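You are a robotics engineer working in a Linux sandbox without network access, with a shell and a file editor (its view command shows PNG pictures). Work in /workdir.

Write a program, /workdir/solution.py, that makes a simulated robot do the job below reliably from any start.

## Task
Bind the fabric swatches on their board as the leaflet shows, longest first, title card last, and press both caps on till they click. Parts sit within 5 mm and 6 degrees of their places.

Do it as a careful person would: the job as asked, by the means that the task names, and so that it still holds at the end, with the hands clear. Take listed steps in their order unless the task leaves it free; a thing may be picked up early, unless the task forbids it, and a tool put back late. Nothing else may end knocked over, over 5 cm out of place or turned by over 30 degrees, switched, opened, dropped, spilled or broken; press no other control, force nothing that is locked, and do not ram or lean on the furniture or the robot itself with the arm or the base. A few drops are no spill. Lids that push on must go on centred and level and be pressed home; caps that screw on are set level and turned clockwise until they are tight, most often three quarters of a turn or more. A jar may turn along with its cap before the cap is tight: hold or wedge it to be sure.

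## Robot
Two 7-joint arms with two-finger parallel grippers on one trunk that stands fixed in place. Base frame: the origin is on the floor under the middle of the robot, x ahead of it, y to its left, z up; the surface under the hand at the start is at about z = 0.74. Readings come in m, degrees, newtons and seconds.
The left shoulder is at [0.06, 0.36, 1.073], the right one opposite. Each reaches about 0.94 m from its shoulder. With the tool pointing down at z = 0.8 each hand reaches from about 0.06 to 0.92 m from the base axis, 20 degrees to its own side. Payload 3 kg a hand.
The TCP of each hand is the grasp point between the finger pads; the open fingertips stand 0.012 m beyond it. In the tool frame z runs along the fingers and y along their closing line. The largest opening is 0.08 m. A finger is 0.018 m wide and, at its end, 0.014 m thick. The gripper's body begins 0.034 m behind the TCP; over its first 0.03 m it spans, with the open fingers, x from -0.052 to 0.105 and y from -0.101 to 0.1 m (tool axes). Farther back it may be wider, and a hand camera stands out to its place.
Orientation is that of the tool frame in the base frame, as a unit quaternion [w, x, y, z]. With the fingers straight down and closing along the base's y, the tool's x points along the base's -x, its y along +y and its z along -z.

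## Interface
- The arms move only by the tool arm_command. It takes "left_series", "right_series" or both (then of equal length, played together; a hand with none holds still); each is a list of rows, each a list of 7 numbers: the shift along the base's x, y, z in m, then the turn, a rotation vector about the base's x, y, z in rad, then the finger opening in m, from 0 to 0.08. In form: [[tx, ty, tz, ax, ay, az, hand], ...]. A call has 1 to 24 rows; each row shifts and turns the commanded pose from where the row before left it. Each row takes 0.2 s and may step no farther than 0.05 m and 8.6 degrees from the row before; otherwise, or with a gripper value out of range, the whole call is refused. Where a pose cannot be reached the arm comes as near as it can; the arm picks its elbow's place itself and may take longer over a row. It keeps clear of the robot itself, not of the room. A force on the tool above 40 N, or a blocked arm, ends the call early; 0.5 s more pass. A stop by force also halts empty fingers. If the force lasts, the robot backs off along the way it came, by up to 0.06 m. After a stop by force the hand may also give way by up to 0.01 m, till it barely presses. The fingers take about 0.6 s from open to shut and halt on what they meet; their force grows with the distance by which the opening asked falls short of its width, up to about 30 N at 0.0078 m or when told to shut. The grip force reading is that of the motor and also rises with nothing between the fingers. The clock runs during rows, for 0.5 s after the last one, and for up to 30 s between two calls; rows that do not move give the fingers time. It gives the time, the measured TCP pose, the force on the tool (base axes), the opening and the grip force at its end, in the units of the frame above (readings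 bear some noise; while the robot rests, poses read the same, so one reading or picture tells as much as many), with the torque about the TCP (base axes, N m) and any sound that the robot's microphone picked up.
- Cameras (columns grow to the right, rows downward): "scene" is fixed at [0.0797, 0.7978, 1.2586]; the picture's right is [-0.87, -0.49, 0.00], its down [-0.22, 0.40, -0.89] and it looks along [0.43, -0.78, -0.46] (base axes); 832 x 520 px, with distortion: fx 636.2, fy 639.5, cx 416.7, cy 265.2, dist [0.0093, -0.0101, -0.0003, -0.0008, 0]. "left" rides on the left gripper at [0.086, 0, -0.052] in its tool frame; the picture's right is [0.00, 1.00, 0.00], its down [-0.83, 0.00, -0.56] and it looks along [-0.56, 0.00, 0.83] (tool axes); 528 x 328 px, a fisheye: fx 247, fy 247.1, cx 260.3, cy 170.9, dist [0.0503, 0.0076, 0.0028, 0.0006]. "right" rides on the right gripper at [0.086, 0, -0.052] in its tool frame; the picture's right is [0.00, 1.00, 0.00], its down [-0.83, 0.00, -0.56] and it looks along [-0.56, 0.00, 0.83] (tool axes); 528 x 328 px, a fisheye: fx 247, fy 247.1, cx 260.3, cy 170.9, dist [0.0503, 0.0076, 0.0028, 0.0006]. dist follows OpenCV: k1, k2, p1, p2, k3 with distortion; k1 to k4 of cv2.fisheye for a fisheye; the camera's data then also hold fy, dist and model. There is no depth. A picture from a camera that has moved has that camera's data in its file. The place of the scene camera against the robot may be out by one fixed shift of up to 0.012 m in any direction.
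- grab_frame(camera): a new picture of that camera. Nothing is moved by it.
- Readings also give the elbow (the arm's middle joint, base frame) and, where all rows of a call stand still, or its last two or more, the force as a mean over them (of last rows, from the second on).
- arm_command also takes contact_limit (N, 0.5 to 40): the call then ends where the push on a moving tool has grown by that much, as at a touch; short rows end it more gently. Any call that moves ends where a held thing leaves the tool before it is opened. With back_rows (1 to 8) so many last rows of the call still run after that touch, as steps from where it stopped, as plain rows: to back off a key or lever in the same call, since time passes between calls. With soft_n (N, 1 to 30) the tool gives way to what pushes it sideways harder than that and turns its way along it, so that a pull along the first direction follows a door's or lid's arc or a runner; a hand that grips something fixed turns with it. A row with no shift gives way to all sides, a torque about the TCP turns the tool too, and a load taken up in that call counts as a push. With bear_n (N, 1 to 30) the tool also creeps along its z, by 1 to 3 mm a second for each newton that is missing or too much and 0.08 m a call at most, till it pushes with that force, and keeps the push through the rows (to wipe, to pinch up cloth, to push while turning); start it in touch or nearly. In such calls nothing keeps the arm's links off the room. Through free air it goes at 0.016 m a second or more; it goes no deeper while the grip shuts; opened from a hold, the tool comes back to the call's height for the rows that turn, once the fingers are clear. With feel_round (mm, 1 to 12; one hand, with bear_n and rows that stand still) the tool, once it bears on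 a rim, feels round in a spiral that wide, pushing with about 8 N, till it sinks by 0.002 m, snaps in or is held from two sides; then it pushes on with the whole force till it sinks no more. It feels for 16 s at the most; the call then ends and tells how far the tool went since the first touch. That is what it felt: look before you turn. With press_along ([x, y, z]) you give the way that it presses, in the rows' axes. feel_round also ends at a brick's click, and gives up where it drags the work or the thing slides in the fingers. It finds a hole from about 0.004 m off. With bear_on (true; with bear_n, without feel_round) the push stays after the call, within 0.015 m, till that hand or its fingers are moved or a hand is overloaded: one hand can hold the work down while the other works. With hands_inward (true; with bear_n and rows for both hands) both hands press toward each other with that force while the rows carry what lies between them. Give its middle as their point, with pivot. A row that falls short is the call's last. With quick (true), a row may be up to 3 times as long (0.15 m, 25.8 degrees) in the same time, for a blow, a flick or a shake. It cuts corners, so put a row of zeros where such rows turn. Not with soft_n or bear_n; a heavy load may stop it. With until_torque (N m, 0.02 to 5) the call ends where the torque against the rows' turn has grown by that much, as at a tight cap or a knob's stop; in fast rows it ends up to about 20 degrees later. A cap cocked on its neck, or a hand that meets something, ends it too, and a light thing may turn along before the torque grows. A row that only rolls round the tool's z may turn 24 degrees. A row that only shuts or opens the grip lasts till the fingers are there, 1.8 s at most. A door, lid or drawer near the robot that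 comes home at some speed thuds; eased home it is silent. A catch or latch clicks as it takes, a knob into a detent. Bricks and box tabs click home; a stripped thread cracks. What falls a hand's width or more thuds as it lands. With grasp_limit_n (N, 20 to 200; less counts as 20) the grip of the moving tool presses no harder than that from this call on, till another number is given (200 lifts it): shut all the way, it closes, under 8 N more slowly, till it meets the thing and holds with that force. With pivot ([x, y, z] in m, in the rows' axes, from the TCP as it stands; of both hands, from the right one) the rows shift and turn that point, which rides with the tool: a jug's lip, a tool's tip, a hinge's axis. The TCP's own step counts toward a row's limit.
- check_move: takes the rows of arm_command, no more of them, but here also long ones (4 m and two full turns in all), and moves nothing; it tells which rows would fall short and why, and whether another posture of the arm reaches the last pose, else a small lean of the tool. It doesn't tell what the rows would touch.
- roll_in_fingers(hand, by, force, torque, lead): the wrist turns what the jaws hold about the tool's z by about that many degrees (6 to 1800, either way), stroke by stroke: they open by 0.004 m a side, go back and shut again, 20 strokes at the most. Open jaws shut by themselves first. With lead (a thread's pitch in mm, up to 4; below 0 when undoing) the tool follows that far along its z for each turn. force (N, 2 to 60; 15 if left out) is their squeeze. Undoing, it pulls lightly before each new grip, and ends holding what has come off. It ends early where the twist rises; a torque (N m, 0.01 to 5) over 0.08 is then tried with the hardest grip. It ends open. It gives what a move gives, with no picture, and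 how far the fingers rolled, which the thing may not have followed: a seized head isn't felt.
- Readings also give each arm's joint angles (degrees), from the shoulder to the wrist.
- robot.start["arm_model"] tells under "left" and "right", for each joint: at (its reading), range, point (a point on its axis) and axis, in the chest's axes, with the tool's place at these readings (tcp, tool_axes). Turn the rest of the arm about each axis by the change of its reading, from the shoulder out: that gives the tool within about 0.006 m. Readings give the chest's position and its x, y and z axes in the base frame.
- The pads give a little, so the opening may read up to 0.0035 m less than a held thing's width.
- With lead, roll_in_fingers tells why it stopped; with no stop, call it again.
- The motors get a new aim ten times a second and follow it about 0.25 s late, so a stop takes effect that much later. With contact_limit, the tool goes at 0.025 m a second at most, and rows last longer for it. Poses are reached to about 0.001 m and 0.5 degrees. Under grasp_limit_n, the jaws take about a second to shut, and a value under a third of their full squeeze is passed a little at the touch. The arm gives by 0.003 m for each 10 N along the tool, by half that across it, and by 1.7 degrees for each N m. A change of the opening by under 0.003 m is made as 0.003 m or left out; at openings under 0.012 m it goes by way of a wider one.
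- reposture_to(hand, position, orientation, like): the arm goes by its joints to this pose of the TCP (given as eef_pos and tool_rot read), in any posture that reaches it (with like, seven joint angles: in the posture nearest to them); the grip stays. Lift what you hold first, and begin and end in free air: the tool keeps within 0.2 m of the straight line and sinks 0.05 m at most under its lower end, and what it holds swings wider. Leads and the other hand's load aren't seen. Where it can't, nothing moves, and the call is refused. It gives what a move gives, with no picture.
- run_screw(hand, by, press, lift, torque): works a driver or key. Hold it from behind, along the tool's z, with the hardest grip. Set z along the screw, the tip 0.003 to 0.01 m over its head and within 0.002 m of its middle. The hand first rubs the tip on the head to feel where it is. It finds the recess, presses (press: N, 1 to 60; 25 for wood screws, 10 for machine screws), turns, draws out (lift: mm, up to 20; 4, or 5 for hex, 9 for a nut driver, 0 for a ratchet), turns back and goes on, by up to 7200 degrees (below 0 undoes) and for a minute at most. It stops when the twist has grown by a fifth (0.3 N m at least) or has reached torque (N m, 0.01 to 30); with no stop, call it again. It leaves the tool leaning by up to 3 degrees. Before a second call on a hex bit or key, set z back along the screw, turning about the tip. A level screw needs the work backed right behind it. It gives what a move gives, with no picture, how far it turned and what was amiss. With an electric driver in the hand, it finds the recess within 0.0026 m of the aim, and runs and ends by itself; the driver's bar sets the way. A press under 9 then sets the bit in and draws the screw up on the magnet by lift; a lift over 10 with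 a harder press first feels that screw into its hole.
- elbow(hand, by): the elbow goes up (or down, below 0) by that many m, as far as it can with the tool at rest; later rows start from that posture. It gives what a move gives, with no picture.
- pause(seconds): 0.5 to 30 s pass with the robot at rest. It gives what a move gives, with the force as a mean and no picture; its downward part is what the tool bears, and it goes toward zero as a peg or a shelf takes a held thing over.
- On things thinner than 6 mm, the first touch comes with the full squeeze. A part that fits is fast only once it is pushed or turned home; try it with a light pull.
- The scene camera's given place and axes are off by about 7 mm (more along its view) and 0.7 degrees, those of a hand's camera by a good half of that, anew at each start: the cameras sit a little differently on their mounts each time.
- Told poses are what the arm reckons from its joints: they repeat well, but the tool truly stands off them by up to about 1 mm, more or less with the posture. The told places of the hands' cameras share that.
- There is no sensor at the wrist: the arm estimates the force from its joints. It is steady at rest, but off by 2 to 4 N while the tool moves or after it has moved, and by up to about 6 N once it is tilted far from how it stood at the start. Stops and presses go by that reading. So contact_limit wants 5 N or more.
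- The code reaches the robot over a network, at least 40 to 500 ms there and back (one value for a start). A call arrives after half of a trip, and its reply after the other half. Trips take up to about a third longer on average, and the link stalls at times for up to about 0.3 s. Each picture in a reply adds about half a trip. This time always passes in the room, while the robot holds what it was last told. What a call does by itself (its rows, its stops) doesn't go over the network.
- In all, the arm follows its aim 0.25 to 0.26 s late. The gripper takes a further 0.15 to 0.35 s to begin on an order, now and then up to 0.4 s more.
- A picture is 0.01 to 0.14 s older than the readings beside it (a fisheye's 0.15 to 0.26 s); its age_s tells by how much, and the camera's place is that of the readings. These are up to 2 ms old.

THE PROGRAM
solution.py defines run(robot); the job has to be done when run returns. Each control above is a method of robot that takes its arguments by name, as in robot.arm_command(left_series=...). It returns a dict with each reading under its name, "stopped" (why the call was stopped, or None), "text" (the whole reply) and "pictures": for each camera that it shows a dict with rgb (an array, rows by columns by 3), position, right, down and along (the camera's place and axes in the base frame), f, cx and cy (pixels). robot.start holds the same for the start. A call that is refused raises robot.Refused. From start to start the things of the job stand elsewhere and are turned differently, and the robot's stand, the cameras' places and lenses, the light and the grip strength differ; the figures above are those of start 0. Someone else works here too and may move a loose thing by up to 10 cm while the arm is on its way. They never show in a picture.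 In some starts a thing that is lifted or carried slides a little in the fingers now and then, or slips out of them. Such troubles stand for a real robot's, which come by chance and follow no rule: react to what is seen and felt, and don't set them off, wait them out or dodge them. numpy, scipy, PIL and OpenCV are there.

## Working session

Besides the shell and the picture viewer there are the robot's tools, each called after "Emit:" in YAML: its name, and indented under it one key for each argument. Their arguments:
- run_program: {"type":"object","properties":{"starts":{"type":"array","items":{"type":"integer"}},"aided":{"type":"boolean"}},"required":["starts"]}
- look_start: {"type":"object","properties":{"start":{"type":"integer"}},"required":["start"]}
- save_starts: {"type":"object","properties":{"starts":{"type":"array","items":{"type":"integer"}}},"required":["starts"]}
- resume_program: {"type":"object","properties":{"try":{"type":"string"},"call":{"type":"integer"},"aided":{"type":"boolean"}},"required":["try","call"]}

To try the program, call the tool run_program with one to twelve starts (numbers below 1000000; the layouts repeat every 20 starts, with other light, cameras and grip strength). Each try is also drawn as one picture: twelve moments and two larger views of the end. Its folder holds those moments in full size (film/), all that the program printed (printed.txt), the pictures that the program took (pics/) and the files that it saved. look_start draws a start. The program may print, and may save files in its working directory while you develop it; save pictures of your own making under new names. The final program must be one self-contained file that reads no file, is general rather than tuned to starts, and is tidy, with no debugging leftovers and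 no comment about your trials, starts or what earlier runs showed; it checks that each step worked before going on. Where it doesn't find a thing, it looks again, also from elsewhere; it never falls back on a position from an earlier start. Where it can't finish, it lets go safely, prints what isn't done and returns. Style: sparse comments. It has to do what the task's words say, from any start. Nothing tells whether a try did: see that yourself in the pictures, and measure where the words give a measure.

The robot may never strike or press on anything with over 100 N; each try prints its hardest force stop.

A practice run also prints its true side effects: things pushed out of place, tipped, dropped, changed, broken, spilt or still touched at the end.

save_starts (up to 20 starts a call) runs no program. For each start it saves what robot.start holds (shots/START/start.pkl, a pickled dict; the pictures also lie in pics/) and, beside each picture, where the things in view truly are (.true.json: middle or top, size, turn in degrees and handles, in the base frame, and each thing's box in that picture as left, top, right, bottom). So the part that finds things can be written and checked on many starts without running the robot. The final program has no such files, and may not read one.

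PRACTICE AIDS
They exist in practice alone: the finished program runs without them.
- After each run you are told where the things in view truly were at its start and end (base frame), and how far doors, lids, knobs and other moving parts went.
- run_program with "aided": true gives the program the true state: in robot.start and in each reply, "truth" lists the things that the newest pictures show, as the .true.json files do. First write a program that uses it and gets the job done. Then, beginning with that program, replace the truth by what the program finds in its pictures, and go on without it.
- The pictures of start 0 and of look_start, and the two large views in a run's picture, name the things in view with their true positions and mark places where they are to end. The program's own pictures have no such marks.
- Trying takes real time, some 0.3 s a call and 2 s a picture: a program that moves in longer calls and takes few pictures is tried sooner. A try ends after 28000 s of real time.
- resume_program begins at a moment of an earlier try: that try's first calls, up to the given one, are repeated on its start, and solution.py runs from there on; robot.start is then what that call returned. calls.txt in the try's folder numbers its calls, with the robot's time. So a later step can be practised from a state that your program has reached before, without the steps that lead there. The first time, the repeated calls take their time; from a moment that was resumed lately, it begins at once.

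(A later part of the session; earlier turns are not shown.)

View /tmp/m.png

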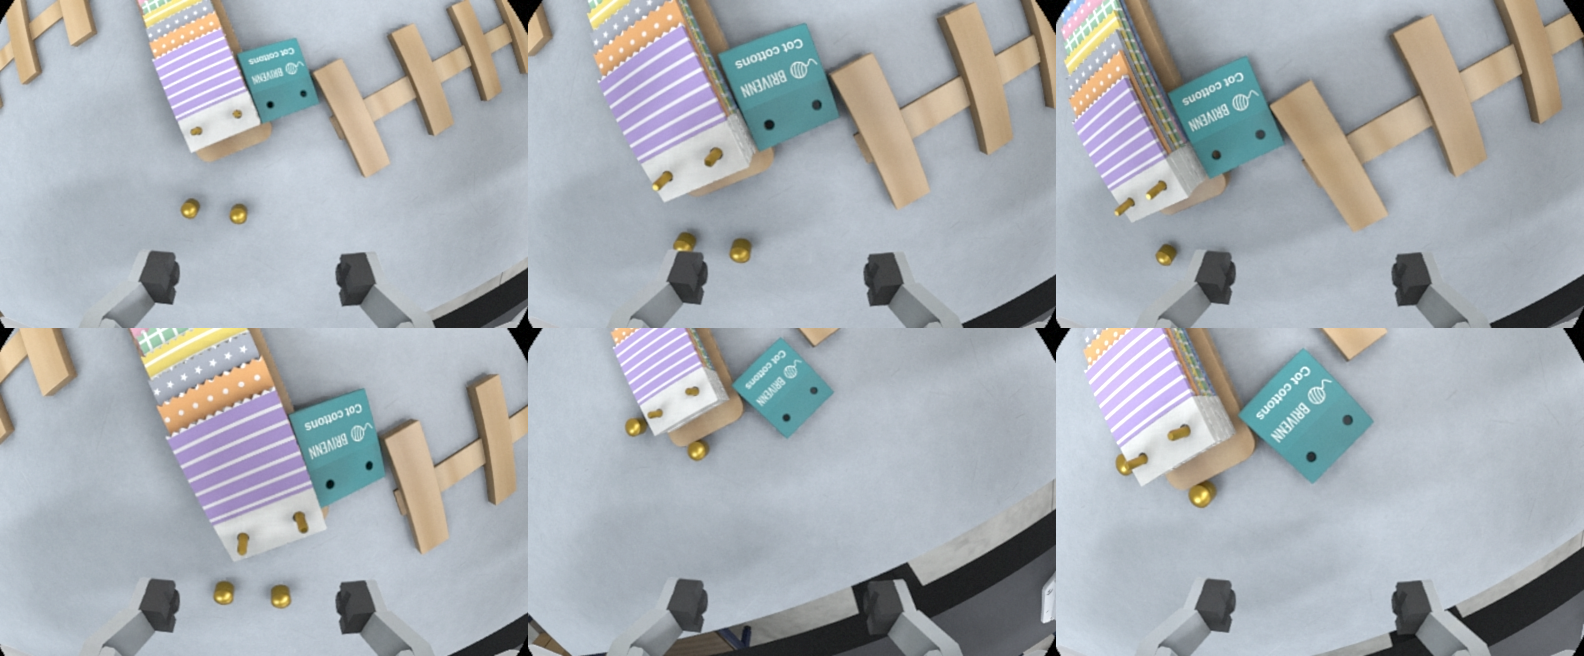

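```bash
cd /workdir; ls dev keep; wc -l dev/p*.py; cat dev/p7_job.py
```

```text
dev:
base.py
dbg.py
ed.py
gap.py
geo.py
giveup.py
inject.py
mk.sh
mont.py
p1_head.py
p2_view.py
p3_cards.py
p4_brass.py
p5_hand.py
p6_scene.py
p7_job.py
rep.py
util.py
x1.py
x2.py
x3.py
x4.py
x5.py
x6.py
x_flip.py
x_reach.py

keep:
v1
v2
v3
v4
v5
v6
v7
v8
  136 dev/p1_head.py
  178 dev/p2_view.py
  236 dev/p3_cards.py
  266 dev/p4_brass.py
  250 dev/p5_hand.py
  214 dev/p6_scene.py
  656 dev/p7_job.py
 1936 total
# ---------------------------------------------------------------- the job

TRIES = 32
# Clearance under the fingertips, and the least they must reach down a card's edge.
GAP, BITE = 1.1 * MM, 3.4 * MM
# The cost of having to lay a thing down and take it anew, and the swing (degrees) that makes a card tip over.
DETOUR, TIP_OVER = 12.0, 103
OVERVIEWS = (0.46, 0.1), (0.46, 0.34), (0.64, 0.32), (0.63, 0.08)
MORE_OVERVIEWS = (0.42, 0.03), (0.54, 0.18), (0.5, 0.44), (0.7, 0.42), (0.72, 0.2), (0.56, 0.0)
SIDE_VIEWS = (180, 0, -0.03, 0, 0), (90, 10, -0.03, -0.03, 0), (10, 20, -0.06, -0.01, 0.03), (10, 20, 0, 0, 0)
SEARCH_GRID = lattice([0.43, 0.61, 0.79], [-0.42, -0.25, -0.08, 0.09, 0.26, 0.43])


class Stuck(Exception):
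    pass


class Job:
    def __init__(self, robot):
        self.hands = [Hand(robot, "left"), Hand(robot, "right")]
        self.scene = Scene()
        self.setbacks, self.shoves, self.chance = 0, [], np.random.default_rng(0)

    def make_room(self, hand):
        for other in self.hands:
            if other is not hand:
                other.park()
        if hand.wound_up and not hand.held:
            hand.park(straighten=True)

    def descend(self, hand, tcp, axes):
        """Lowers the empty hand and tells whether it got there; what it meets instead counts as an obstacle."""
        there = hand.lower(tcp, axes)
        if hand.stopped and not there:
            self.scene.felt = np.vstack([self.scene.felt, hand.soles()])
        return there

    def cheapest(self, options, judge):
        """Cost and outcome of the best option; after setbacks the costs are blurred, so that other ways get a turn."""
        blur, best = 0.6 * np.clip(self.setbacks - 1, 0, 4), (np.inf, None)
        options = [(cost + blur * self.chance.random(), rest) for cost, *rest in options]
        for cost, option in sorted(options, key=lambda option: option[0]):
            if cost >= best[0]:
                break
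            extra, outcome = judge(*option)
            if cost + extra < best[0]:
                best = cost + extra, outcome
        return best

    # ------------------------------------------------------------ looking

    def overview(self, hand, x, y, z=0.93):
        hand.travel([x, y, z], posture(180, 0))
        return hand.look()

    def calibrate(self, hand, views, attempt):
        """Looks at one card from several sides to learn how the camera sits on the hand."""
        cards = [card for view in views for card in cards_on_rests(view)]
        if not cards:
            return False
        card = min(cards, key=lambda card: apart(card.place, [0.65, (0.25, 0.1, 0.4)[attempt] * hand.side]))
        for yaw, lean, x, y, z in SIDE_VIEWS:
            tcp = at_height(card.place, CARRY - 0.01) + [x, y * hand.side, z]
            hand.travel([min(tcp[0], 0.74), *tcp[1:]], posture(yaw * hand.side, lean))
            views.append(hand.look())
        for _ in range(2):
            hand.camera.sightings = group_sightings(views)
            miss = hand.camera.calibrate()
        sides = [np.ptp([hand.winding(view.axes) for view, _, _ in group]) for group in hand.camera.sightings]
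        return miss < 1.5 * MM and max(sides, default=0) > 80

    def survey(self):
        scene, views, sightings = self.scene, [], []
        for hand in self.hands:
            if views:
                self.make_room(hand)
            for attempt in range(3):
                own = [self.overview(hand, x, y * hand.side) for x, y in OVERVIEWS]
                for view in own:
                    hand.camera.learn_cast(view)
                if self.calibrate(hand, own, attempt):
                    break
            views += own
        more = [(hand, x, y * hand.side) for hand in self.hands[::-1] for x, y in MORE_OVERVIEWS]
        fresh = list(views)
        while True:
            for view in fresh:
                sightings += cards_on_rests(view)
                board = find_board(view, 0)
                if board and (not board.stands_like(scene.board) or board.grain < 1.3 * scene.board.grain):
                    scene.board = board
            ranked = rank_cards(sightings)
            if ranked and scene.board:
                break
            if not more:
                raise Stuck("the board was not found" if ranked else "not all of the cards were found")
            hand, x, y = more.pop(0)
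            self.make_room(hand)
            fresh = [self.overview(hand, x, y, 0.9)]
            views += fresh
        scene.lay_out(*ranked)
        for view in views:
            scene.note_caps(view)
        scene.leaflet = max([scene.leaflet] + [cap.place[0] + CAP_R + 12 * MM for cap in scene.caps])
        for hand in self.hands:
            hand.leaflet = scene.leaflet

    def look_at(self, point, height=CARRY - 5 * MM, slant=0.0, hand=None):
        """A picture from above the point, by the nearer hand or by the given one, which then keeps its posture."""
        if hand:
            postures = [hand.axes]
        else:
            hand = self.hands[int(point[1] < 0)]
            postures = [posture(heading(point - hand.shoulder) + 10 * hand.side, lean) for lean in (20, 12, 4, -4, -12)]
        self.make_room(hand)
        poses = [hand.drawn_in(*hand.lookout(point, axes, height, slant)) for axes in postures]
        hand.travel(*max(poses, key=lambda pose: min(hand.slack(pose), 0.04)))
        return hand.look()

    def three_views(self, point):
        """Pictures of a point from above it and from either side."""
        views, hand = [self.look_at(point)], self.hands[int(point[1] < 0)]
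        for aside in (1, -1):
            views.append(self.look_at(point + hand.axes @ [0.02, 0.055 * aside, 0] * [1, 1, 0], hand=hand))
        return views

    def views_around(self, near, hand=None):
        """Pictures from above a place, then from all round it and, with empty hands, from all over the table."""
        spots = [near + step for step in np.vstack([[0, 0, 0], 0.09 * circle(5)])]
        if not hand:
            spots += sorted(SEARCH_GRID, key=lambda spot: apart(spot, near))
        for x, y, _ in spots:
            yield self.look_at(np.array([np.clip(x, 0.42, self.scene.leaflet - 0.04), y, ON_REST]), 0.89, hand=hand)

    def seek_board(self, hand):
        """Looks for the board with that hand; failing that, puts its load down and searches the table."""
        scene, old = self.scene, self.scene.board
        for searcher in (hand, None):
            for view in self.views_around(old.place, searcher):
                scene.note_board(view.without(hand.load.corners()) if hand.held else view)
                if scene.board is not old:
                    return
            self.put_down(hand)
        raise Stuck("the board was not found again")

    # ------------------------------------------------------------ making room for a good hold

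    def put_down(self, hand):
        """Lays what the hand holds on an open spot of the table; a face-down card is stood on end there to tip over."""
        if not hand.held:
            return
        held, around = hand.held, self.scene.obstacles()
        lean = np.clip(lean_of(held.axes.T), -26, 47)
        tipping = held.face_down and lean > 37
        aim = self.scene.board.yaw + 180 * tipping

        def judge(spot, yaw):
            axes = posture(yaw, lean)
            lying = held.carried_by(spot, axes)
            if tipping:
                axes = posture(yaw, lean - TIP_OVER)
                spot = lying.skin().mean(0) - (held.length / 2 - 0.015) * turn(yaw)[:, 0]
            depth = TABLE - held.carried_by(spot, axes).corners()[:, 2].min()
            tcp = spot + (max(depth, landing((spot, axes), (0, 0), NOTHING)) + 1.5 * MM) * UP
            cost = strain(hand.slack((tcp, axes), (at_height(tcp, tcp[2] + 0.08), axes)))
            if cost == np.inf or lying.corners()[:, 0].min() < OPEN_TABLE[0, 0] - 0.05:
                return np.inf, None
            cost += abs(wrap(lying.yaw - aim)) / 60 * isinstance(held, Card)
            cost += 6 * ramp(-lying.gaps(around).min(), -0.04, 0)
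            return cost + 6 * (landing((tcp, axes), (0, held.width + 0.025), around) > 0), (tcp, axes)

        spots = lattice(*(np.arange(low, high, 0.02) for low, high in OPEN_TABLE.T), [TABLE])
        spots = spots[cKDTree(around[:, :2]).query(spots[:, :2])[0] > 0.045]
        winding = hand.winding(hand.axes)
        options = [((apart(spot, hand.tcp) + apart(spot, MID_TABLE)) / 0.3 + abs(yaw - winding) / 400, spot, yaw)
                   for spot in spots for yaw in hand.side * np.arange(-30, 270, 20)]
        _, pose = self.cheapest(options, judge)
        if pose and hand.travel(pose[0] + 0.08 * UP, pose[1]):
            hand.lower(*pose)
        elif hand.held:
            hand.lower(at_height(hand.tcp, TABLE + 0.018), hand.axes)
        tipping = tipping and hand.held
        hand.set_grip(held.width + 0.012)
        if tipping:
            hand.move(hand.tcp - 0.04 * hand.axes[:, 2] + 0.04 * UP, step=0.01, contact_limit=9)
        hand.rise()

    def plan_shove(self, thing):
        """The hand, its pose and its step, and whether the thing is drawn by its top rather than pushed by its edge."""
        scene, skin = self.scene, thing.skin()
        around, fixed = scene.obstacles(but=[thing]), scene.obstacles(but=scene.caps)
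        middle = skin.mean(0)
        low_side = 0.4 * middle + 0.6 * skin[skin[:, 2] < skin[:, 2].min() + 2 * MM].mean(0)
        # What lies on a rest may drag it along, so it is drawn only by short steps, and best toward the rest's place.
        propped = np.percentile(thing.corners()[:, 2], 25) > TABLE + 2.5 * MM
        rest = min(scene.rests, key=lambda rest: apart(rest.place, middle))

        def judge(hand, axes, step, drawn):
            way = step / np.linalg.norm(step)
            rim = skin[skin @ way < (skin @ way).min() + 3 * MM]
            tcp = low_side if drawn else rim.mean(0) - (0.017 + 0.005 * abs(way @ axes[:, 1])) * way
            ends = [(at_height(end, z), axes) for end in (tcp, tcp + step) for z in (ON_REST, CARRY)]
            cost = strain(hand.slack(*ends))
            if cost == np.inf:
                return cost, None
            lift = GAP + max(landing((tcp + share * step, axes), (0, 0.008), fixed if share else around)
                             for share in np.linspace(0, 1, 7))
            if drawn:
                top = landing((tcp, axes), (0, 0), skin)
                works, lift, step = top > lift, top, 0.025 * way if propped else step
            else:
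                bite = np.percentile(rim[:, 2], 60) - (tcp[2] + lift - finger_depth(axes))
                works, step = bite > 2.5 * MM, step + 0.008 * way
            return (cost if works else np.inf), (hand, tcp + lift * UP, axes, step, drawn)

        def awkwardness(step, drawn, flip, lean):
            cost = abs(lean) / 15 + flip % 180 / 90 + (rest.place - rest.home) @ turn(heading(step))[:, 0] / (4 * MM)
            cost += 4 * sum(was_drawn == drawn and apart(place, middle) < 0.015 and abs(wrap(yaw - heading(step))) < 30
                            for place, yaw, was_drawn in self.shoves)
            if drawn:
                return cost + 2 + 8 * propped + 4 * (flip == 180 and lean <= 0)
            return cost + 3 * abs(np.sin(np.radians(2 * (heading(step) - thing.yaw))))

        options = [(cost + awkwardness(step, drawn, flip, lean) - hand.side * thing.place[1],
                    hand, posture(heading(step) + flip, lean), step, drawn)
                   for cost, step in scene.ways_out(thing, [middle] + [place for place, _, _ in self.shoves])
                   for hand in self.hands for flip in range(0, 360, 90) for lean in (0, 18, -18, 36)
                   for drawn in (False, True)]
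        return self.cheapest(options, judge)[1]

    def shove(self, thing):
        """Slides a thing that the fingers can't get round toward the open; returns where it should be then."""
        plan = self.plan_shove(thing)
        if not plan:
            self.scene.felt = NOTHING
            self.seek_board(self.hands[int(self.scene.board.place[1] < 0)])
            return thing.place
        hand, tcp, axes, step, drawn = plan
        self.shoves.append((thing.skin().mean(0), heading(step), drawn))
        self.make_room(hand)
        hand.grip = 0.0
        above = at_height(tcp, max(CARRY, tcp[2] + 0.02))
        if hand.travel(above, axes) and hand.move(tcp + 0.015 * UP, contact_limit=9):
            if drawn:
                hand.move(tcp - 0.008 * UP, step=2 * MM, contact_limit=6)
                hand.move(hand.tcp + step, step=5 * MM, bear_n=6)
            elif self.descend(hand, tcp, axes):
                hand.move(hand.tcp + step, step=7 * MM, contact_limit=9)
        near = thing.place + (hand.tcp - tcp) * [1, 1, 0]
        if apart(near, thing.place) > 0.01:
            self.scene.felt = NOTHING
        hand.rise()
        hand.set_grip(0.07)
        return near

    # ------------------------------------------------------------ cards

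    def seek_card(self, near):
        scene = self.scene
        for view in self.views_around(near):
            if scene.note_card_home(view):
                return
            scene.note_board(view)
            if scene.note_cards(view):
                views = self.three_views(scene.card.points([-0.01, 0, 0]))
                scene.measure_card(views)
                scene.note_surroundings(views)
                return
        raise Stuck(f"card {scene.bound + 1} was not found again")

    def board_poses(self, held):
        """Where the hand looks at the posts, hovers over them and lets go of the held card."""
        scene, lens = self.scene, (LENS - held.place) @ held.axes
        back = max(0.032, MARGIN + 0.008 + (MARGIN - lens[0]) * 0.04 / lens[2])
        spots = ([-back, 0, POST_TOP + THICK + 0.02], [0, 0, POST_TOP + THICK + 3 * MM],
                 [0, 0, stack_top(scene.bound + 1) + MM])
        return [held.tool_pose(scene.board.points(spot), turn(scene.board.yaw)) for spot in spots]

    def threading(self, hand, held, around):
        """The cost of threading the card with that hold, and the height at which the hand has to let go."""
        look, hover, low = self.board_poses(held)
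        angles = sight_angles(look, np.vstack([self.scene.board.tips, held.carried_by(*look).points(HOLES)]))
        cost = strain(hand.slack(look, hover, low))
        if cost == np.inf or held.face_down or angles.min() < 3 or angles.max() > 56:
            return np.inf, None
< truncated lines 332-394 >
...ise()
        self.seek_card(scene.card.place)
        return False

    def regard_card(self, hand):
        """A new picture, by which the hold on the card is updated; also tells whether the card sat still."""
        view = hand.look()
        if not hand.held:
            return view, False
        last = hand.load
        best = fit_card([view], last, keep_tilt=False)
        if best.support < 0.75:
            for pitch in (0, -8, 8, -18, 18, -30, 30):
                for slide in lattice([0, -4 * MM, 4 * MM, -9 * MM, 9 * MM], [0], [0, -4 * MM]):
                    swing = spin(last.axes[:, 1] * np.radians(pitch))
                    guess = last.moved(hand.tcp + swing @ (last.points(slide) - hand.tcp), swing @ last.axes)
                    best = max(best, fit_card([view], guess, keep_tilt=False), key=lambda card: card.support)
                if best.support > 0.85:
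                    break
        best = best if best.support > 0.55 else last
        hand.held = best.held_by(*hand.pose)
        return view.without(best.corners(1.5 * MM)), np.linalg.norm(best.place - last.place) < 0.9 * MM

    def thread_card(self, hand):
        """Lowers the held card over the posts and lets go; it stays in the hand if that can't be done."""
        scene = self.scene
        self.regard_card(hand)
        for _ in range(6):
            if not hand.held or self.threading(hand, hand.held, scene.obstacles())[0] == np.inf:
                return
            hand.travel(*self.board_poses(hand.held)[0])
            view, _ = self.regard_card(hand)
            if not self.board_is_there(hand, view):
                continue
            for _ in range(3):
                tcp, axes = self.board_poses(hand.held)[1]
                there = hand.move(tcp + 3 * MM * UP, axes) and hand.held and hand.settle(tcp, axes)
                view, steady = self.regard_card(hand)
                if steady or not there or not hand.held:
                    break
            z = self.threading(hand, hand.held, scene.obstacles())[1] if there and steady else None
            if not z or not scene.board_stayed(view):
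                continue
            touched = not hand.move(at_height(hand.tcp, z), step=5 * MM, contact_limit=7)
            view, _ = self.regard_card(hand)
            if hand.held and hand.load.place[2] < POST_TOP + 1.5 * MM and scene.board_stayed(view):
                if touched:
                    hand.move(hand.tcp + MM * UP)
                hand.set_grip(0.068)
            hand.rise(tcp[2] + 0.01)

    def board_is_there(self, hand, view):
        """Whether the loaded hand's picture shows the board where it was expected; it is sought if it doesn't show."""
        old = self.scene.board
        if not hand.held or self.scene.note_board(view):
            return bool(hand.held)
        if self.scene.board is old:
            self.seek_board(hand)
        return False

    def bind_card(self):
        scene, index, misses = self.scene, self.scene.bound, 0
        self.shoves, scene.felt = [], NOTHING
        for self.setbacks in range(TRIES):
            plan = self.plan_card() if misses < 4 else None
            misses += 1
            if not plan:
                misses = 0
                self.seek_card(self.shove(scene.card) if self.setbacks else scene.card.place)
            elif self.pick_card(*plan):
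                hand, misses = plan[0], 0
                self.thread_card(hand)
                self.put_down(hand)
                hand.grip, near = 0.068, hand.released.place
                views = (self.look_at(scene.board.place, CARRY - 0.01, slant, hand) for slant in (15, -10))
                if apart(near, scene.board.place) > 0.05 or not any(scene.note_card_home(view) for view in views):
                    self.seek_card(near)
            if scene.bound > index:
                return
        raise Stuck(f"card {index + 1} could not be put on the posts")

    # ------------------------------------------------------------ caps

    def seek_caps(self, near):
        scene, views = self.scene, self.views_around(near)
        while len(scene.caps) < 2 - scene.capped and (view := next(views, None)):
            scene.note_caps(view)
        if not scene.caps:
            raise Stuck("a cap was not found")

    def examine_cap(self, cap):
        """Looks at a cap from three places to see where and how it lies; None if it isn't there."""
        scene, views = self.scene, self.three_views(cap.place)
        scene.note_surroundings(views)
        cap = min(scene.caps, key=lambda other: apart(other.place, cap.place), default=None)
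        if cap is None or not all(view.sees(cap.place) for view in views):
            return None
        scene.caps.remove(cap)
        cap = best_cap(views, fit_cap(views, cap).place)
        if cap.support < 0.5:
            return None
        scene.caps.append(cap)
        return cap

    def capping(self, hand, lean):
        """The cost and the tool axes of the best way to put a cap on the next post at that lean."""
        scene = self.scene
        around, tip = scene.obstacles(posts=[1 - scene.capped]), scene.board.tips[scene.capped]

        def judge(axes):
            tcp = at_height(tip, CAP_HOME - CAP_H / 2 + finger_depth(axes) + 1.6 * MM)
            cost = strain(hand.slack((tcp, axes), self.post_lookouts(hand, axes)[0]))
            if cost == np.inf:
                return cost, None
            for opening, penalty in ((0.025, 20), (0.034, 2)):
                cost += penalty * (landing((tcp, axes), (0.014, opening), around) > 0)
            return cost, axes

        bearing = heading(tip - hand.shoulder)
        options = [(abs(roll - 30) / 300, posture(bearing + roll * hand.side, lean)) for roll in range(-30, 300, 10)]
        cost, axes = self.cheapest(options, judge)
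        return (cost, axes) if cost < 20 else (np.inf, None)

    def post_lookouts(self, hand, axes):
        """Poses from which a hand that holds a cap sees both posts from one side, the better one first."""
        tcp, _ = hand.lookout(self.scene.board.place, axes, CARRY - 5 * MM, 22 - lean_of(axes))
        poses = [(tcp + aside * axes[:, 1] * [1, 1, 0], axes) for aside in (0.04, -0.04)]
        return sorted(poses, key=lambda pose: -min(hand.slack(pose), 0.04))

    def plan_cap(self, cap):
        """The hand, its pose and its opening for the cap; an overturned one is taken so that a lean rights it."""
        around, dome = self.scene.obstacles(but=[cap]), cap.axes[:, 2]

        def judge(hand, axes, opening):
            tcp = cap.place + (finger_depth(axes) - CAP_H / 2 + 1.6 * MM) * UP
            cost = strain(hand.slack((tcp, axes), (at_height(tcp, CARRY), axes)))
            if cost == np.inf:
                return cost, None
            lift = max(0, landing((tcp, axes), (0.015, opening + 4 * MM), around) + GAP)
            if lift >= 4.5 * MM:
                return np.inf, None
            return cost + lift / MM, (hand, tcp + lift * UP - cap.place, axes, opening)

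        ways = []
        for hand in self.hands:
            if dome[2] > 0.9:
                for lean in (5, 14, 23, 32, -5, -14):
                    cost = abs(lean - 5) / 25 + min(self.capping(hand, lean)[0], DETOUR)
                    ways += [(cost, hand, yaw, lean) for yaw in range(0, 360, 10)]
            elif dome[2] < -0.9:
                ways += [(0, hand, yaw, 40) for yaw in range(0, 360, 10)]
            else:
                for lean in (-26, -18, -10, 5, 18, 31, 39, 47):
                    costs = (lean + 26) / 10, DETOUR, (47 - lean) / 10, DETOUR
                    ways += [(cost, hand, heading(dome) + 90 * i, lean) for i, cost in enumerate(costs)]
        options = []
        for cost, hand, yaw, lean in ways:
            roll = hand.side * (hand.winding(posture(yaw, 0)) - heading(cap.place - hand.shoulder))
            cost += 0.5 - hand.side * cap.place[1] + abs(roll - 30) / 300
            options += [(cost, hand, posture(yaw, lean), 0.034), (cost + 1, hand, posture(yaw, lean), 0.024)]
        return self.cheapest(options, judge)[1]

    def pick_cap(self, cap, hand, offset, axes, opening):
        """Takes the cap, unless it has been moved."""
        self.make_room(hand)
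        hand.grip = opening
        if not hand.travel(*hand.drawn_in(*hand.lookout(cap.place, axes, CARRY, 8))):
            return False
        views = [hand.look()]
        seen = fit_cap(views, cap)
        if seen.support < 0.45:
            return False
        tcp = seen.place + offset
        if not (hand.move(at_height(tcp, hand.tcp[2]), axes) and hand.move(tcp + 0.025 * UP, contact_limit=9)):
            return False
        views.append(hand.look())
        seen = fit_cap(views, seen)
        if seen.support < 0.45:
            return False
        base = TABLE + CAP_H / 2 if seen.place[2] < TABLE + CAP_H / 2 + 2.5 * MM else seen.place[2]
        if self.descend(hand, at_height(seen.place, base) + offset, axes) and hand.grasp(seen, 25):
            self.scene.caps.remove(cap)
            self.scene.felt = NOTHING
            view = hand.look()
            gripped = fit_cap([view], seen)
            if hand.held and gripped.support > 0.45:
                # The fingers have centred the cap sideways; its height is set so that this picture agrees lengthwise.
                ray, ahead = gripped.place - view.place, turn(hand.winding(axes))[:, 0]
                shift = np.clip((seen.place - gripped.place) @ ahead, -1.5 * MM, 1.5 * MM)
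                hand.held = gripped.moved(gripped.place + ray * shift / min(ray @ ahead, -0.05)).held_by(*hand.pose)
        hand.rise()
        return hand.grip == 0

    def regard_cap(self, hand):
        """A new picture, by which the hold on the cap is updated; also tells whether the cap sat still."""
        view = hand.look()
        if not hand.held:
            return view, False
        last = hand.load
        fits = [fit_cap([view], last.moved(last.place - sunk * MM * UP)) for sunk in (0, 3, 6, 9)]
        score, best = max(((cap.support + brass_fill(view, cap), cap) for cap in fits), key=lambda fit: fit[0])
        place = view.in_line(best.place, last.place[2])
        sight = (last.place - view.place) / np.linalg.norm(last.place - view.place)
        if score < 0.68 or np.linalg.norm(np.cross(place - last.place, sight)) < 1.1 * MM:
            return view, True
        away = (last.place - view.place) * [1, 1, 0]
        outward = (place - last.place) @ away / (away @ away)
        if outward * np.linalg.norm(away) < -1.3 * MM:
            place = place - outward * away + outward * (view.place[2] - last.place[2]) * UP
        hand.held = last.moved(place).held_by(*hand.pose)
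        return view, False

    def set_cap(self, hand):
        """Sets the held cap on the next post, presses it till it clicks and lets go; tells whether it is on."""
        scene, lean, misses = self.scene, lean_of(hand.axes), 0
        guesses = np.vstack([[0, 0, 0], 2 * MM * circle(6)[[0, 3, 1, 4, 2, 5]]])
        for attempt in range(10):
            axes = self.capping(hand, lean)[1]
            if not hand.held or axes is None or misses == len(guesses):
                break
            hand.travel(*hand.drawn_in(*self.post_lookouts(hand, axes)[(attempt - misses) // 2 % 2]))
            view, _ = self.regard_cap(hand)
            if not self.board_is_there(hand, view):
                continue
            aim = scene.board.tips[scene.capped] + turn(hand.winding(axes)) @ guesses[misses]
            aim[2] += CAP_H / 2 + 3 * MM
            for _ in range(3):
                tcp = aim - axes @ hand.held.place
                there = hand.move(tcp + 3 * MM * UP, axes) and hand.held and hand.settle(tcp, axes)
                view, steady = self.regard_cap(hand)
                if steady or not there or not hand.held:
                    break
            if not (there and steady and scene.board_stayed(view)):
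                continue
            hand.heard = ""
            hand.move(hand.tcp + (CAP_HOME + 4 * MM - aim[2]) * UP, step=1.2 * MM, contact_limit=7)
            if hand.held and hand.load.place[2] < CAP_HOME + 6.5 * MM:
                return self.press_cap(hand)
            misses += 1
        return False

    def press_cap(self, hand):
        """Presses harder and harder, and lets go once the cap has clicked; tells whether it has."""
        for force in (14, 22, 30):
            hand.move(hand.tcp - 0.014 * UP, step=3 * MM, contact_limit=force)
            if "snap" in hand.heard or "click" in hand.heard:
                hand.set_grip(0.025)
                hand.rise()
                return True
            if not hand.stopped or not hand.held:
                break
        return False

    def fit_cap_on(self):
        scene = self.scene
        near, misses = scene.board.place, 0
        self.shoves, scene.felt = [], NOTHING
        for self.setbacks in range(TRIES):
            if self.setbacks:
                scene.note_board(self.look_at(scene.board.place, 0.86))
            self.seek_caps(near)
            choice = sorted(scene.caps, key=lambda cap: apart(cap.place, scene.board.place))
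            cap = self.examine_cap(choice[self.setbacks // 8 % len(choice)])
            if not cap:
                continue
            plan = self.plan_cap(cap) if misses < 3 else None
            misses += 1
            if not plan:
                near, misses = self.shove(cap), 0
                scene.caps.remove(cap)
            elif self.pick_cap(cap, *plan):
                hand, misses = plan[0], 0
                if cap.tilt < 20 and self.set_cap(hand):
                    scene.capped += 1
                    return
                self.put_down(hand)
                near = hand.released.place
        raise Stuck("a cap could not be put on its post")

    def inspect_caps(self):
        board = self.scene.board
        if not any(shows_cap(self.look_at(board.place, 0.86, slant), board.tips).all() for slant in (0, 15, -10)):
            raise Stuck("the caps clicked, but they don't both show on the posts")

    def finish(self):
        """Lays down what is still held and takes both hands out of the way."""
        for hand in sorted(self.hands, key=lambda hand: hand.held is None):
            try:
                self.put_down(hand)
                hand.park()
            except hand.robot.Refused as reason:
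                print(f"The {hand.name} hand could not be parked: {reason}")


def run(robot):
    job = Job(robot)
    scene = job.scene
    try:
        job.survey()
        while scene.bound < len(LENGTHS):
            job.bind_card()
        while scene.capped < 2:
            job.fit_cap_on()
        job.inspect_caps()
    except Exception as trouble:
        print(f"Not done: {trouble}; {scene.bound} of {len(LENGTHS)} cards and {scene.capped} of 2 caps are on.")
    else:
        print("Done: all cards are bound and both caps are on.")
    job.finish()
```

```bash
cd /workdir; sed -n 325,400p dev/p7_job.py
```

```text
    def pick_card(self, hand, held, opening):
        """Takes the next card by its edges, unless it lies otherwise than was planned for."""
        scene, planned = self.scene, self.scene.card
        self.make_room(hand)
        hand.grip = opening
        tcp, axes = held.tool_pose(planned.place, planned.axes)
        if not hand.travel(at_height(tcp, max(CARRY - 0.01, tcp[2] + 0.04)), axes):
            return False
        for close in (False, True):
            view = hand.look()
            scene.note_caps(view)
            missing = not scene.note_cards(view) and view.sees(scene.card.points(HOLES)).all()
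            if missing or not scene.card.lies_like(planned):
                break
            tcp, axes = held.tool_pose(scene.card.place, scene.card.axes)
            tcp[2] += max(0, landing((tcp, axes), (opening, opening), NOTHING) + GAP)
            if not close and not hand.move(tcp + 0.028 * UP, axes, contact_limit=9):
                break
            if close and self.descend(hand, tcp, axes) and hand.grasp(scene.card, 20):
                scene.felt = NOTHING
                hand.rise()
                return True
        hand.rise()
        self.seek_card(scene.card.place)
        return False

    def regard_card(self, hand):
        """A new picture, by which the hold on the card is updated; also tells whether the card sat still."""
        view = hand.look()
        if not hand.held:
            return view, False
        last = hand.load
        best = fit_card([view], last, keep_tilt=False)
        if best.support < 0.75:
            for pitch in (0, -8, 8, -18, 18, -30, 30):
                for slide in lattice([0, -4 * MM, 4 * MM, -9 * MM, 9 * MM], [0], [0, -4 * MM]):
                    swing = spin(last.axes[:, 1] * np.radians(pitch))
                    guess = last.moved(hand.tcp + swing @ (last.points(slide) - hand.tcp), swing @ last.axes)
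                    best = max(best, fit_card([view], guess, keep_tilt=False), key=lambda card: card.support)
                if best.support > 0.85:
                    break
        best = best if best.support > 0.55 else last
        hand.held = best.held_by(*hand.pose)
        return view.without(best.corners(1.5 * MM)), np.linalg.norm(best.place - last.place) < 0.9 * MM

    def thread_card(self, hand):
        """Lowers the held card over the posts and lets go; it stays in the hand if that can't be done."""
        scene = self.scene
        self.regard_card(hand)
        for _ in range(6):
            if not hand.held or self.threading(hand, hand.held, scene.obstacles())[0] == np.inf:
                return
            hand.travel(*self.board_poses(hand.held)[0])
            view, _ = self.regard_card(hand)
            if not self.board_is_there(hand, view):
                continue
            for _ in range(3):
                tcp, axes = self.board_poses(hand.held)[1]
                there = hand.move(tcp + 3 * MM * UP, axes) and hand.held and hand.settle(tcp, axes)
                view, steady = self.regard_card(hand)
                if steady or not there or not hand.held:
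                    break
            z = self.threading(hand, hand.held, scene.obstacles())[1] if there and steady else None
            if not z or not scene.board_stayed(view):
                continue
            touched = not hand.move(at_height(hand.tcp, z), step=5 * MM, contact_limit=7)
            view, _ = self.regard_card(hand)
            if hand.held and hand.load.place[2] < POST_TOP + 1.5 * MM and scene.board_stayed(view):
                if touched:
                    hand.move(hand.tcp + MM * UP)
                hand.set_grip(0.068)
            hand.rise(tcp[2] + 0.01)

    def board_is_there(self, hand, view):
        """Whether the loaded hand's picture shows the board where it was expected; it is sought if it doesn't show."""
```

```bash
cd /workdir; cat dev/p6_scene.py
```

```text
# ---------------------------------------------------------------- the scene

class Scene:
    """Where the things were last seen, and how far the work has got."""

    def __init__(self):
        self.cards, self.tints, self.rests, self.caps = [], [], [], []
        self.board, self.bound, self.capped = None, 0, 0
        self.leaflet, self.felt = np.inf, NOTHING

    @property
    def card(self):
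        """The card whose turn it is."""
        return self.cards[self.bound]

    def lay_out(self, cards, tints):
        """Notes the cards, the rests under them and, right behind the farthest thing, the foot of the leaflet."""
        self.cards, self.tints = cards, tints
        groups = fclusterdata(np.array([card.skin().mean(0) for card in cards]), 0.1, "distance")
        self.rests = [Rest([cards[i] for i in np.flatnonzero(groups == group)]) for group in set(groups)]
        self.leaflet = 12 * MM + max(points[:, 0].max() for points in [self.surfaces(), self.card.corners()])

    def surfaces(self, skip=1):
        """Points on the flat things, leaving out so many of the loose cards that come next."""
        board = self.board
        parts = [thing.skin() for thing in self.rests + self.cards[self.bound + skip:]]
        for i in range(self.bound):
            parts.append(board.points(patch(MARGIN - LENGTHS[i], MARGIN, WIDTH / 2, stack_top(i + 1))))
        return np.vstack(parts + [board.points(patch(BOARD_END - BOARD_L, BOARD_END, BOARD_W / 2, BOARD_TOP))])

    def obstacles(self, but=(), posts=(0, 1)):
        """Points on the tops of all things but the card whose turn it is and the given caps."""
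        caps = [cap for cap in self.caps if cap not in but]
        caps += [Cap(at_height(tip, CAP_HOME), turn(0)) for tip in self.board.tips[:self.capped]]
        tips = [self.board.tips[post] + (POST_R + MM) * circle(8) for post in posts]
        return np.vstack([self.surfaces(), self.felt, *tips] + [cap.skin() for cap in caps])

    def ways_out(self, thing, dead_ends):
        """Straight slides of a thing, each with the cost of the whole way to a place with room for the fingers."""
        frame, fixed, reach = turn(thing.yaw), self.obstacles(but=self.caps), 30
        half, cells = np.ptp(thing.corners() @ frame, axis=0)[:2] / 2, np.arange(-reach, reach + 1)
        places = (thing.skin().mean(0) + 0.01 * lattice(cells, cells) @ frame.T).reshape(len(cells), -1, 3)

        def covered(points, margin):
            scale = frame[:, :2] / (half + margin)
            return cKDTree(points @ scale).query_ball_point(places @ scale, 1, p=np.inf, return_length=True)

        outside = np.linalg.norm(places[..., :2] - np.clip(places[..., :2], *OPEN_TABLE), axis=2)
        under, tried = covered(fixed, -MM), cKDTree(np.array(dead_ends)[:, :2]).query(places[..., :2])[0]
        toll = 0.3 + (under > 0) + np.sqrt(under) / 6 + outside / 0.05
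        roomy = (covered(self.obstacles(but=[thing]), [0.008, 0.026]) == 0) & (outside < 0.05) & (tried > 0.03)
        onward = np.where(roomy, np.linalg.norm(places - MID_TABLE, axis=2) / 0.1 + outside / 0.005, 1e3)
        for _ in cells:
            onward = np.minimum(onward, cv2.erode(onward, ring(0.5)) + toll)

        up = thing.axes[:, 2] if isinstance(thing, Card) else UP
        sill, ways = (thing.corners() @ up).min() + 2.5 * MM, []
        for way in np.round(circle(8)).astype(int):
            path = tuple(reach + np.outer(way[:2], range(14)))
            steps = 0.01 * np.outer(range(14), frame @ way)
            hits = [np.sum((thing.gaps(fixed - step) < 0) & ((fixed - step) @ up > sill)) for step in steps]
            costs = np.cumsum(toll[path]) * np.linalg.norm(way) + 2 * onward[path] + 6 * (tried[path] < 0.015)
            costs += np.maximum.accumulate(hits) / 4
            ways += [(costs[n], steps[n]) for n in (2, 4, 6, 9, 13)]
        return ways

    def which(self, card):
        """Index of a card that was seen again; only one that has been in the hand can lie face down."""
        if card.title:
            return TITLE
        if card.face_down:
            return min(self.bound, TITLE - 1)
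        return nearest_tint(card, self.tints[:TITLE])

    def note_board(self, view):
        """Updates the board if it shows; tells whether it stands where it was expected."""
        old, new = self.board, find_board(view, self.bound, self.capped, self.board)
        self.board = new or old
        return old.stands_like(new)

    def board_stayed(self, view):
        return rim_match(view, self.board, self.bound) > -0.2

    def note_cards(self, view):
        """Updates the loose cards that show in the picture; returns how it shows the next one, or None."""
        seen = {}
        for card in sorted(find_cards(view, self.tints[self.bound:]), key=lambda card: card.support - card.face_down):
            seen[self.which(card)] = card
        if self.bound not in seen:
            card = fit_card([view], self.card, keep_tilt=self.card.tilt < 1)
            if card.support > 0.7 and self.looks_like_next(view, card):
                seen[self.bound] = card
        for index in seen.keys() - range(self.bound):
            card, old = seen[index], self.cards[index]
            card.length, place = LENGTHS[index], view.in_line(card.place, old.place[2])
            if apart(place, old.place) > 8 * MM or abs(wrap(card.yaw - old.yaw)) > 8:
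                self.cards[index] = self.come_to_rest(view, card, index == self.bound)
            elif index == self.bound:
                card = fit_card([view], card.moved(place, turn(card.yaw - old.yaw) @ old.axes))
                self.cards[index] = card.moved(view.in_line(card.place, old.place[2]))
        return seen.get(self.bound)

    def measure_card(self, views):
        """Finds the height and the tilt of the next card, which one picture alone leaves in doubt."""
        sightings = [(view, card) for view in views if (card := self.note_cards(view))]
        if len(sightings) > 1 and (card := triangulate(*zip(*sightings))).support > 0.6:
            if card.tilt < 2:
                card = self.come_to_rest(views[0], card.moved(card.place, turn(card.yaw)), True, 1.5 * MM)
            self.cards[self.bound] = card

    def note_surroundings(self, views):
        """Updates the caps and the rests."""
        self.note_caps(views[0])
        slab = lattice([BOARD_END - BOARD_L, BOARD_END], [-BOARD_W / 2, BOARD_W / 2], [TABLE, BOARD_TOP])
        cards = self.board.stack(self.bound) + [card.corners() for card in self.cards[self.bound:]]
        views = [view.without(self.board.points(slab), *cards) for view in views]
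        self.rests = [fit_rest(views, rest) for rest in self.rests]

    def looks_like_next(self, view, card, least=0.2):
        back, card = shows_back(view, card), copy.copy(card)
        if back or card.face_down:
            return back and card.face_down
        return read_fabric(view, card) > least and nearest_tint(card, self.tints) == self.bound

    def come_to_rest(self, view, card, on_top, doubt=None):
        """A level card is moved along the line of sight to the height of what it seems to lie on."""
        under = self.surfaces() if on_top else NOTHING
        levels = ON_REST, TABLE + THICK, np.max(under[card.gaps(under) < -3 * MM, 2], initial=TABLE) + THICK
        z = min(levels, key=lambda z: abs(z - card.place[2]))
        if card.tilt < 1 and abs(card.place[2] - z) < (doubt or 5.5 * min(card.grain + 0.1 * MM, MM)):
            return card.moved(view.in_line(card.place, z))
        return card

    def note_card_home(self, view):
        """Counts the next card as bound if the picture shows it on both posts, and tells whether it does."""
        board = find_board(view, self.bound + 1, known=self.board)
        if not board:
            return False
        home = at_height(board.place, stack_top(self.bound + 1))
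        card = fit_card([view], self.card.moved(home, turn(board.yaw)))
        if card.support < 0.6 or np.linalg.norm(card.place - home) > 3 * MM:
            return False
        view, card.face_down = view.without(*board.posts(home[2])), False
        if not (self.looks_like_next(view, card, 0.6) and starts_in_place(view, card, self.tints[self.bound])):
            return False
        self.board, self.bound = board, self.bound + 1
        return True

    def note_caps(self, view):
        """Adds the loose caps that show in the picture, and forgets those that should show and don't."""
        tops, seen = cKDTree(self.surfaces(0)), []
        for pixel in brass_blobs(view):
            ray = np.array([view.hit(pixel, z) for z in np.arange(CAP_HOME, TABLE + CAP_H / 2 - MM, -2 * MM)])
            resting = np.r_[tops.query(ray - CAP_H / 2 * UP)[0][:-1] < 3 * MM, True]
            cap = best_cap([view], ray[np.argmax(resting)], 6)
            taken = [*self.board.tips[:self.capped], *(other.place for other in seen)]
            alone = all(apart(cap.place, place) > 1.4 * CAP_R for place in taken)
            if alone and cap.support > 0.45 and cap.place[0] < self.leaflet + 0.05:
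                seen.append(cap)
        others = [cap for cap in self.caps if all(apart(cap.place, new.place) > 1.6 * CAP_R for new in seen)]
        self.caps = seen + [cap for cap in others if not in_plain_view(view, cap)]


def in_plain_view(view, cap):
    return view.sees(cap.place + 3 * CAP_R * circle(8)).all() and view.grain(cap.place) < MM


def nearest_tint(card, tints):
    return int(np.argmin([np.linalg.norm(card.tint - tint) for tint in tints]))


def cards_on_rests(view):
    return [card.moved(view.in_line(card.place, ON_REST)) for card in find_cards(view)]


def group_sightings(views):
    groups = []
    for view in views:
        for card in find_cards(view):
            pixels = view.project(card.points(HOLES))
            place = view.hit(pixels, ON_REST).mean(0)
            near = [group for first, group in groups if apart(first, place) < 0.025]
            if not near:
                groups.append((place, []))
            (near[0] if near else groups[-1][1]).append((view, pixels, 0.25 * card.grain))
    return [group for _, group in groups]


def rank_cards(sightings):
    """The cards in binding order with their tints, or None if some are missing."""
    groups = []
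    for card in sorted(sightings, key=lambda card: card.grain):
        near = [group for group in groups
                if apart(group[0].place, card.place) < 0.02 and np.linalg.norm(group[0].tint - card.tint) < 0.25]
        if not near:
            groups.append([])
        (near[0] if near else groups[-1]).append(card)
    cost = np.ones((len(LENGTHS), len(groups)))
    for j, group in enumerate(groups):
        lengths = [card.length for card in group if card.length]
        if group[0].title:
            cost[TITLE, j] = 0.01 * group[0].grain
        elif lengths:
            cost[:TITLE, j] = abs(LENGTHS[:TITLE] - np.median(lengths))
    rows, cols = linear_sum_assignment(cost ** 2)
    if len(rows) < len(LENGTHS) or cost[rows, cols].max() > 9 * MM:
        return None
    cards = [Card(groups[j][0].place, groups[j][0].axes, LENGTHS[i], i == TITLE) for i, j in zip(rows, cols)]
    tints = [np.median([card.tint for card in groups[j]], 0) for j in cols]
    if min(np.linalg.norm(a - b) for i, a in enumerate(tints[:TITLE]) for b in tints[:i]) < 0.05:
        return None
    return cards, tints
```

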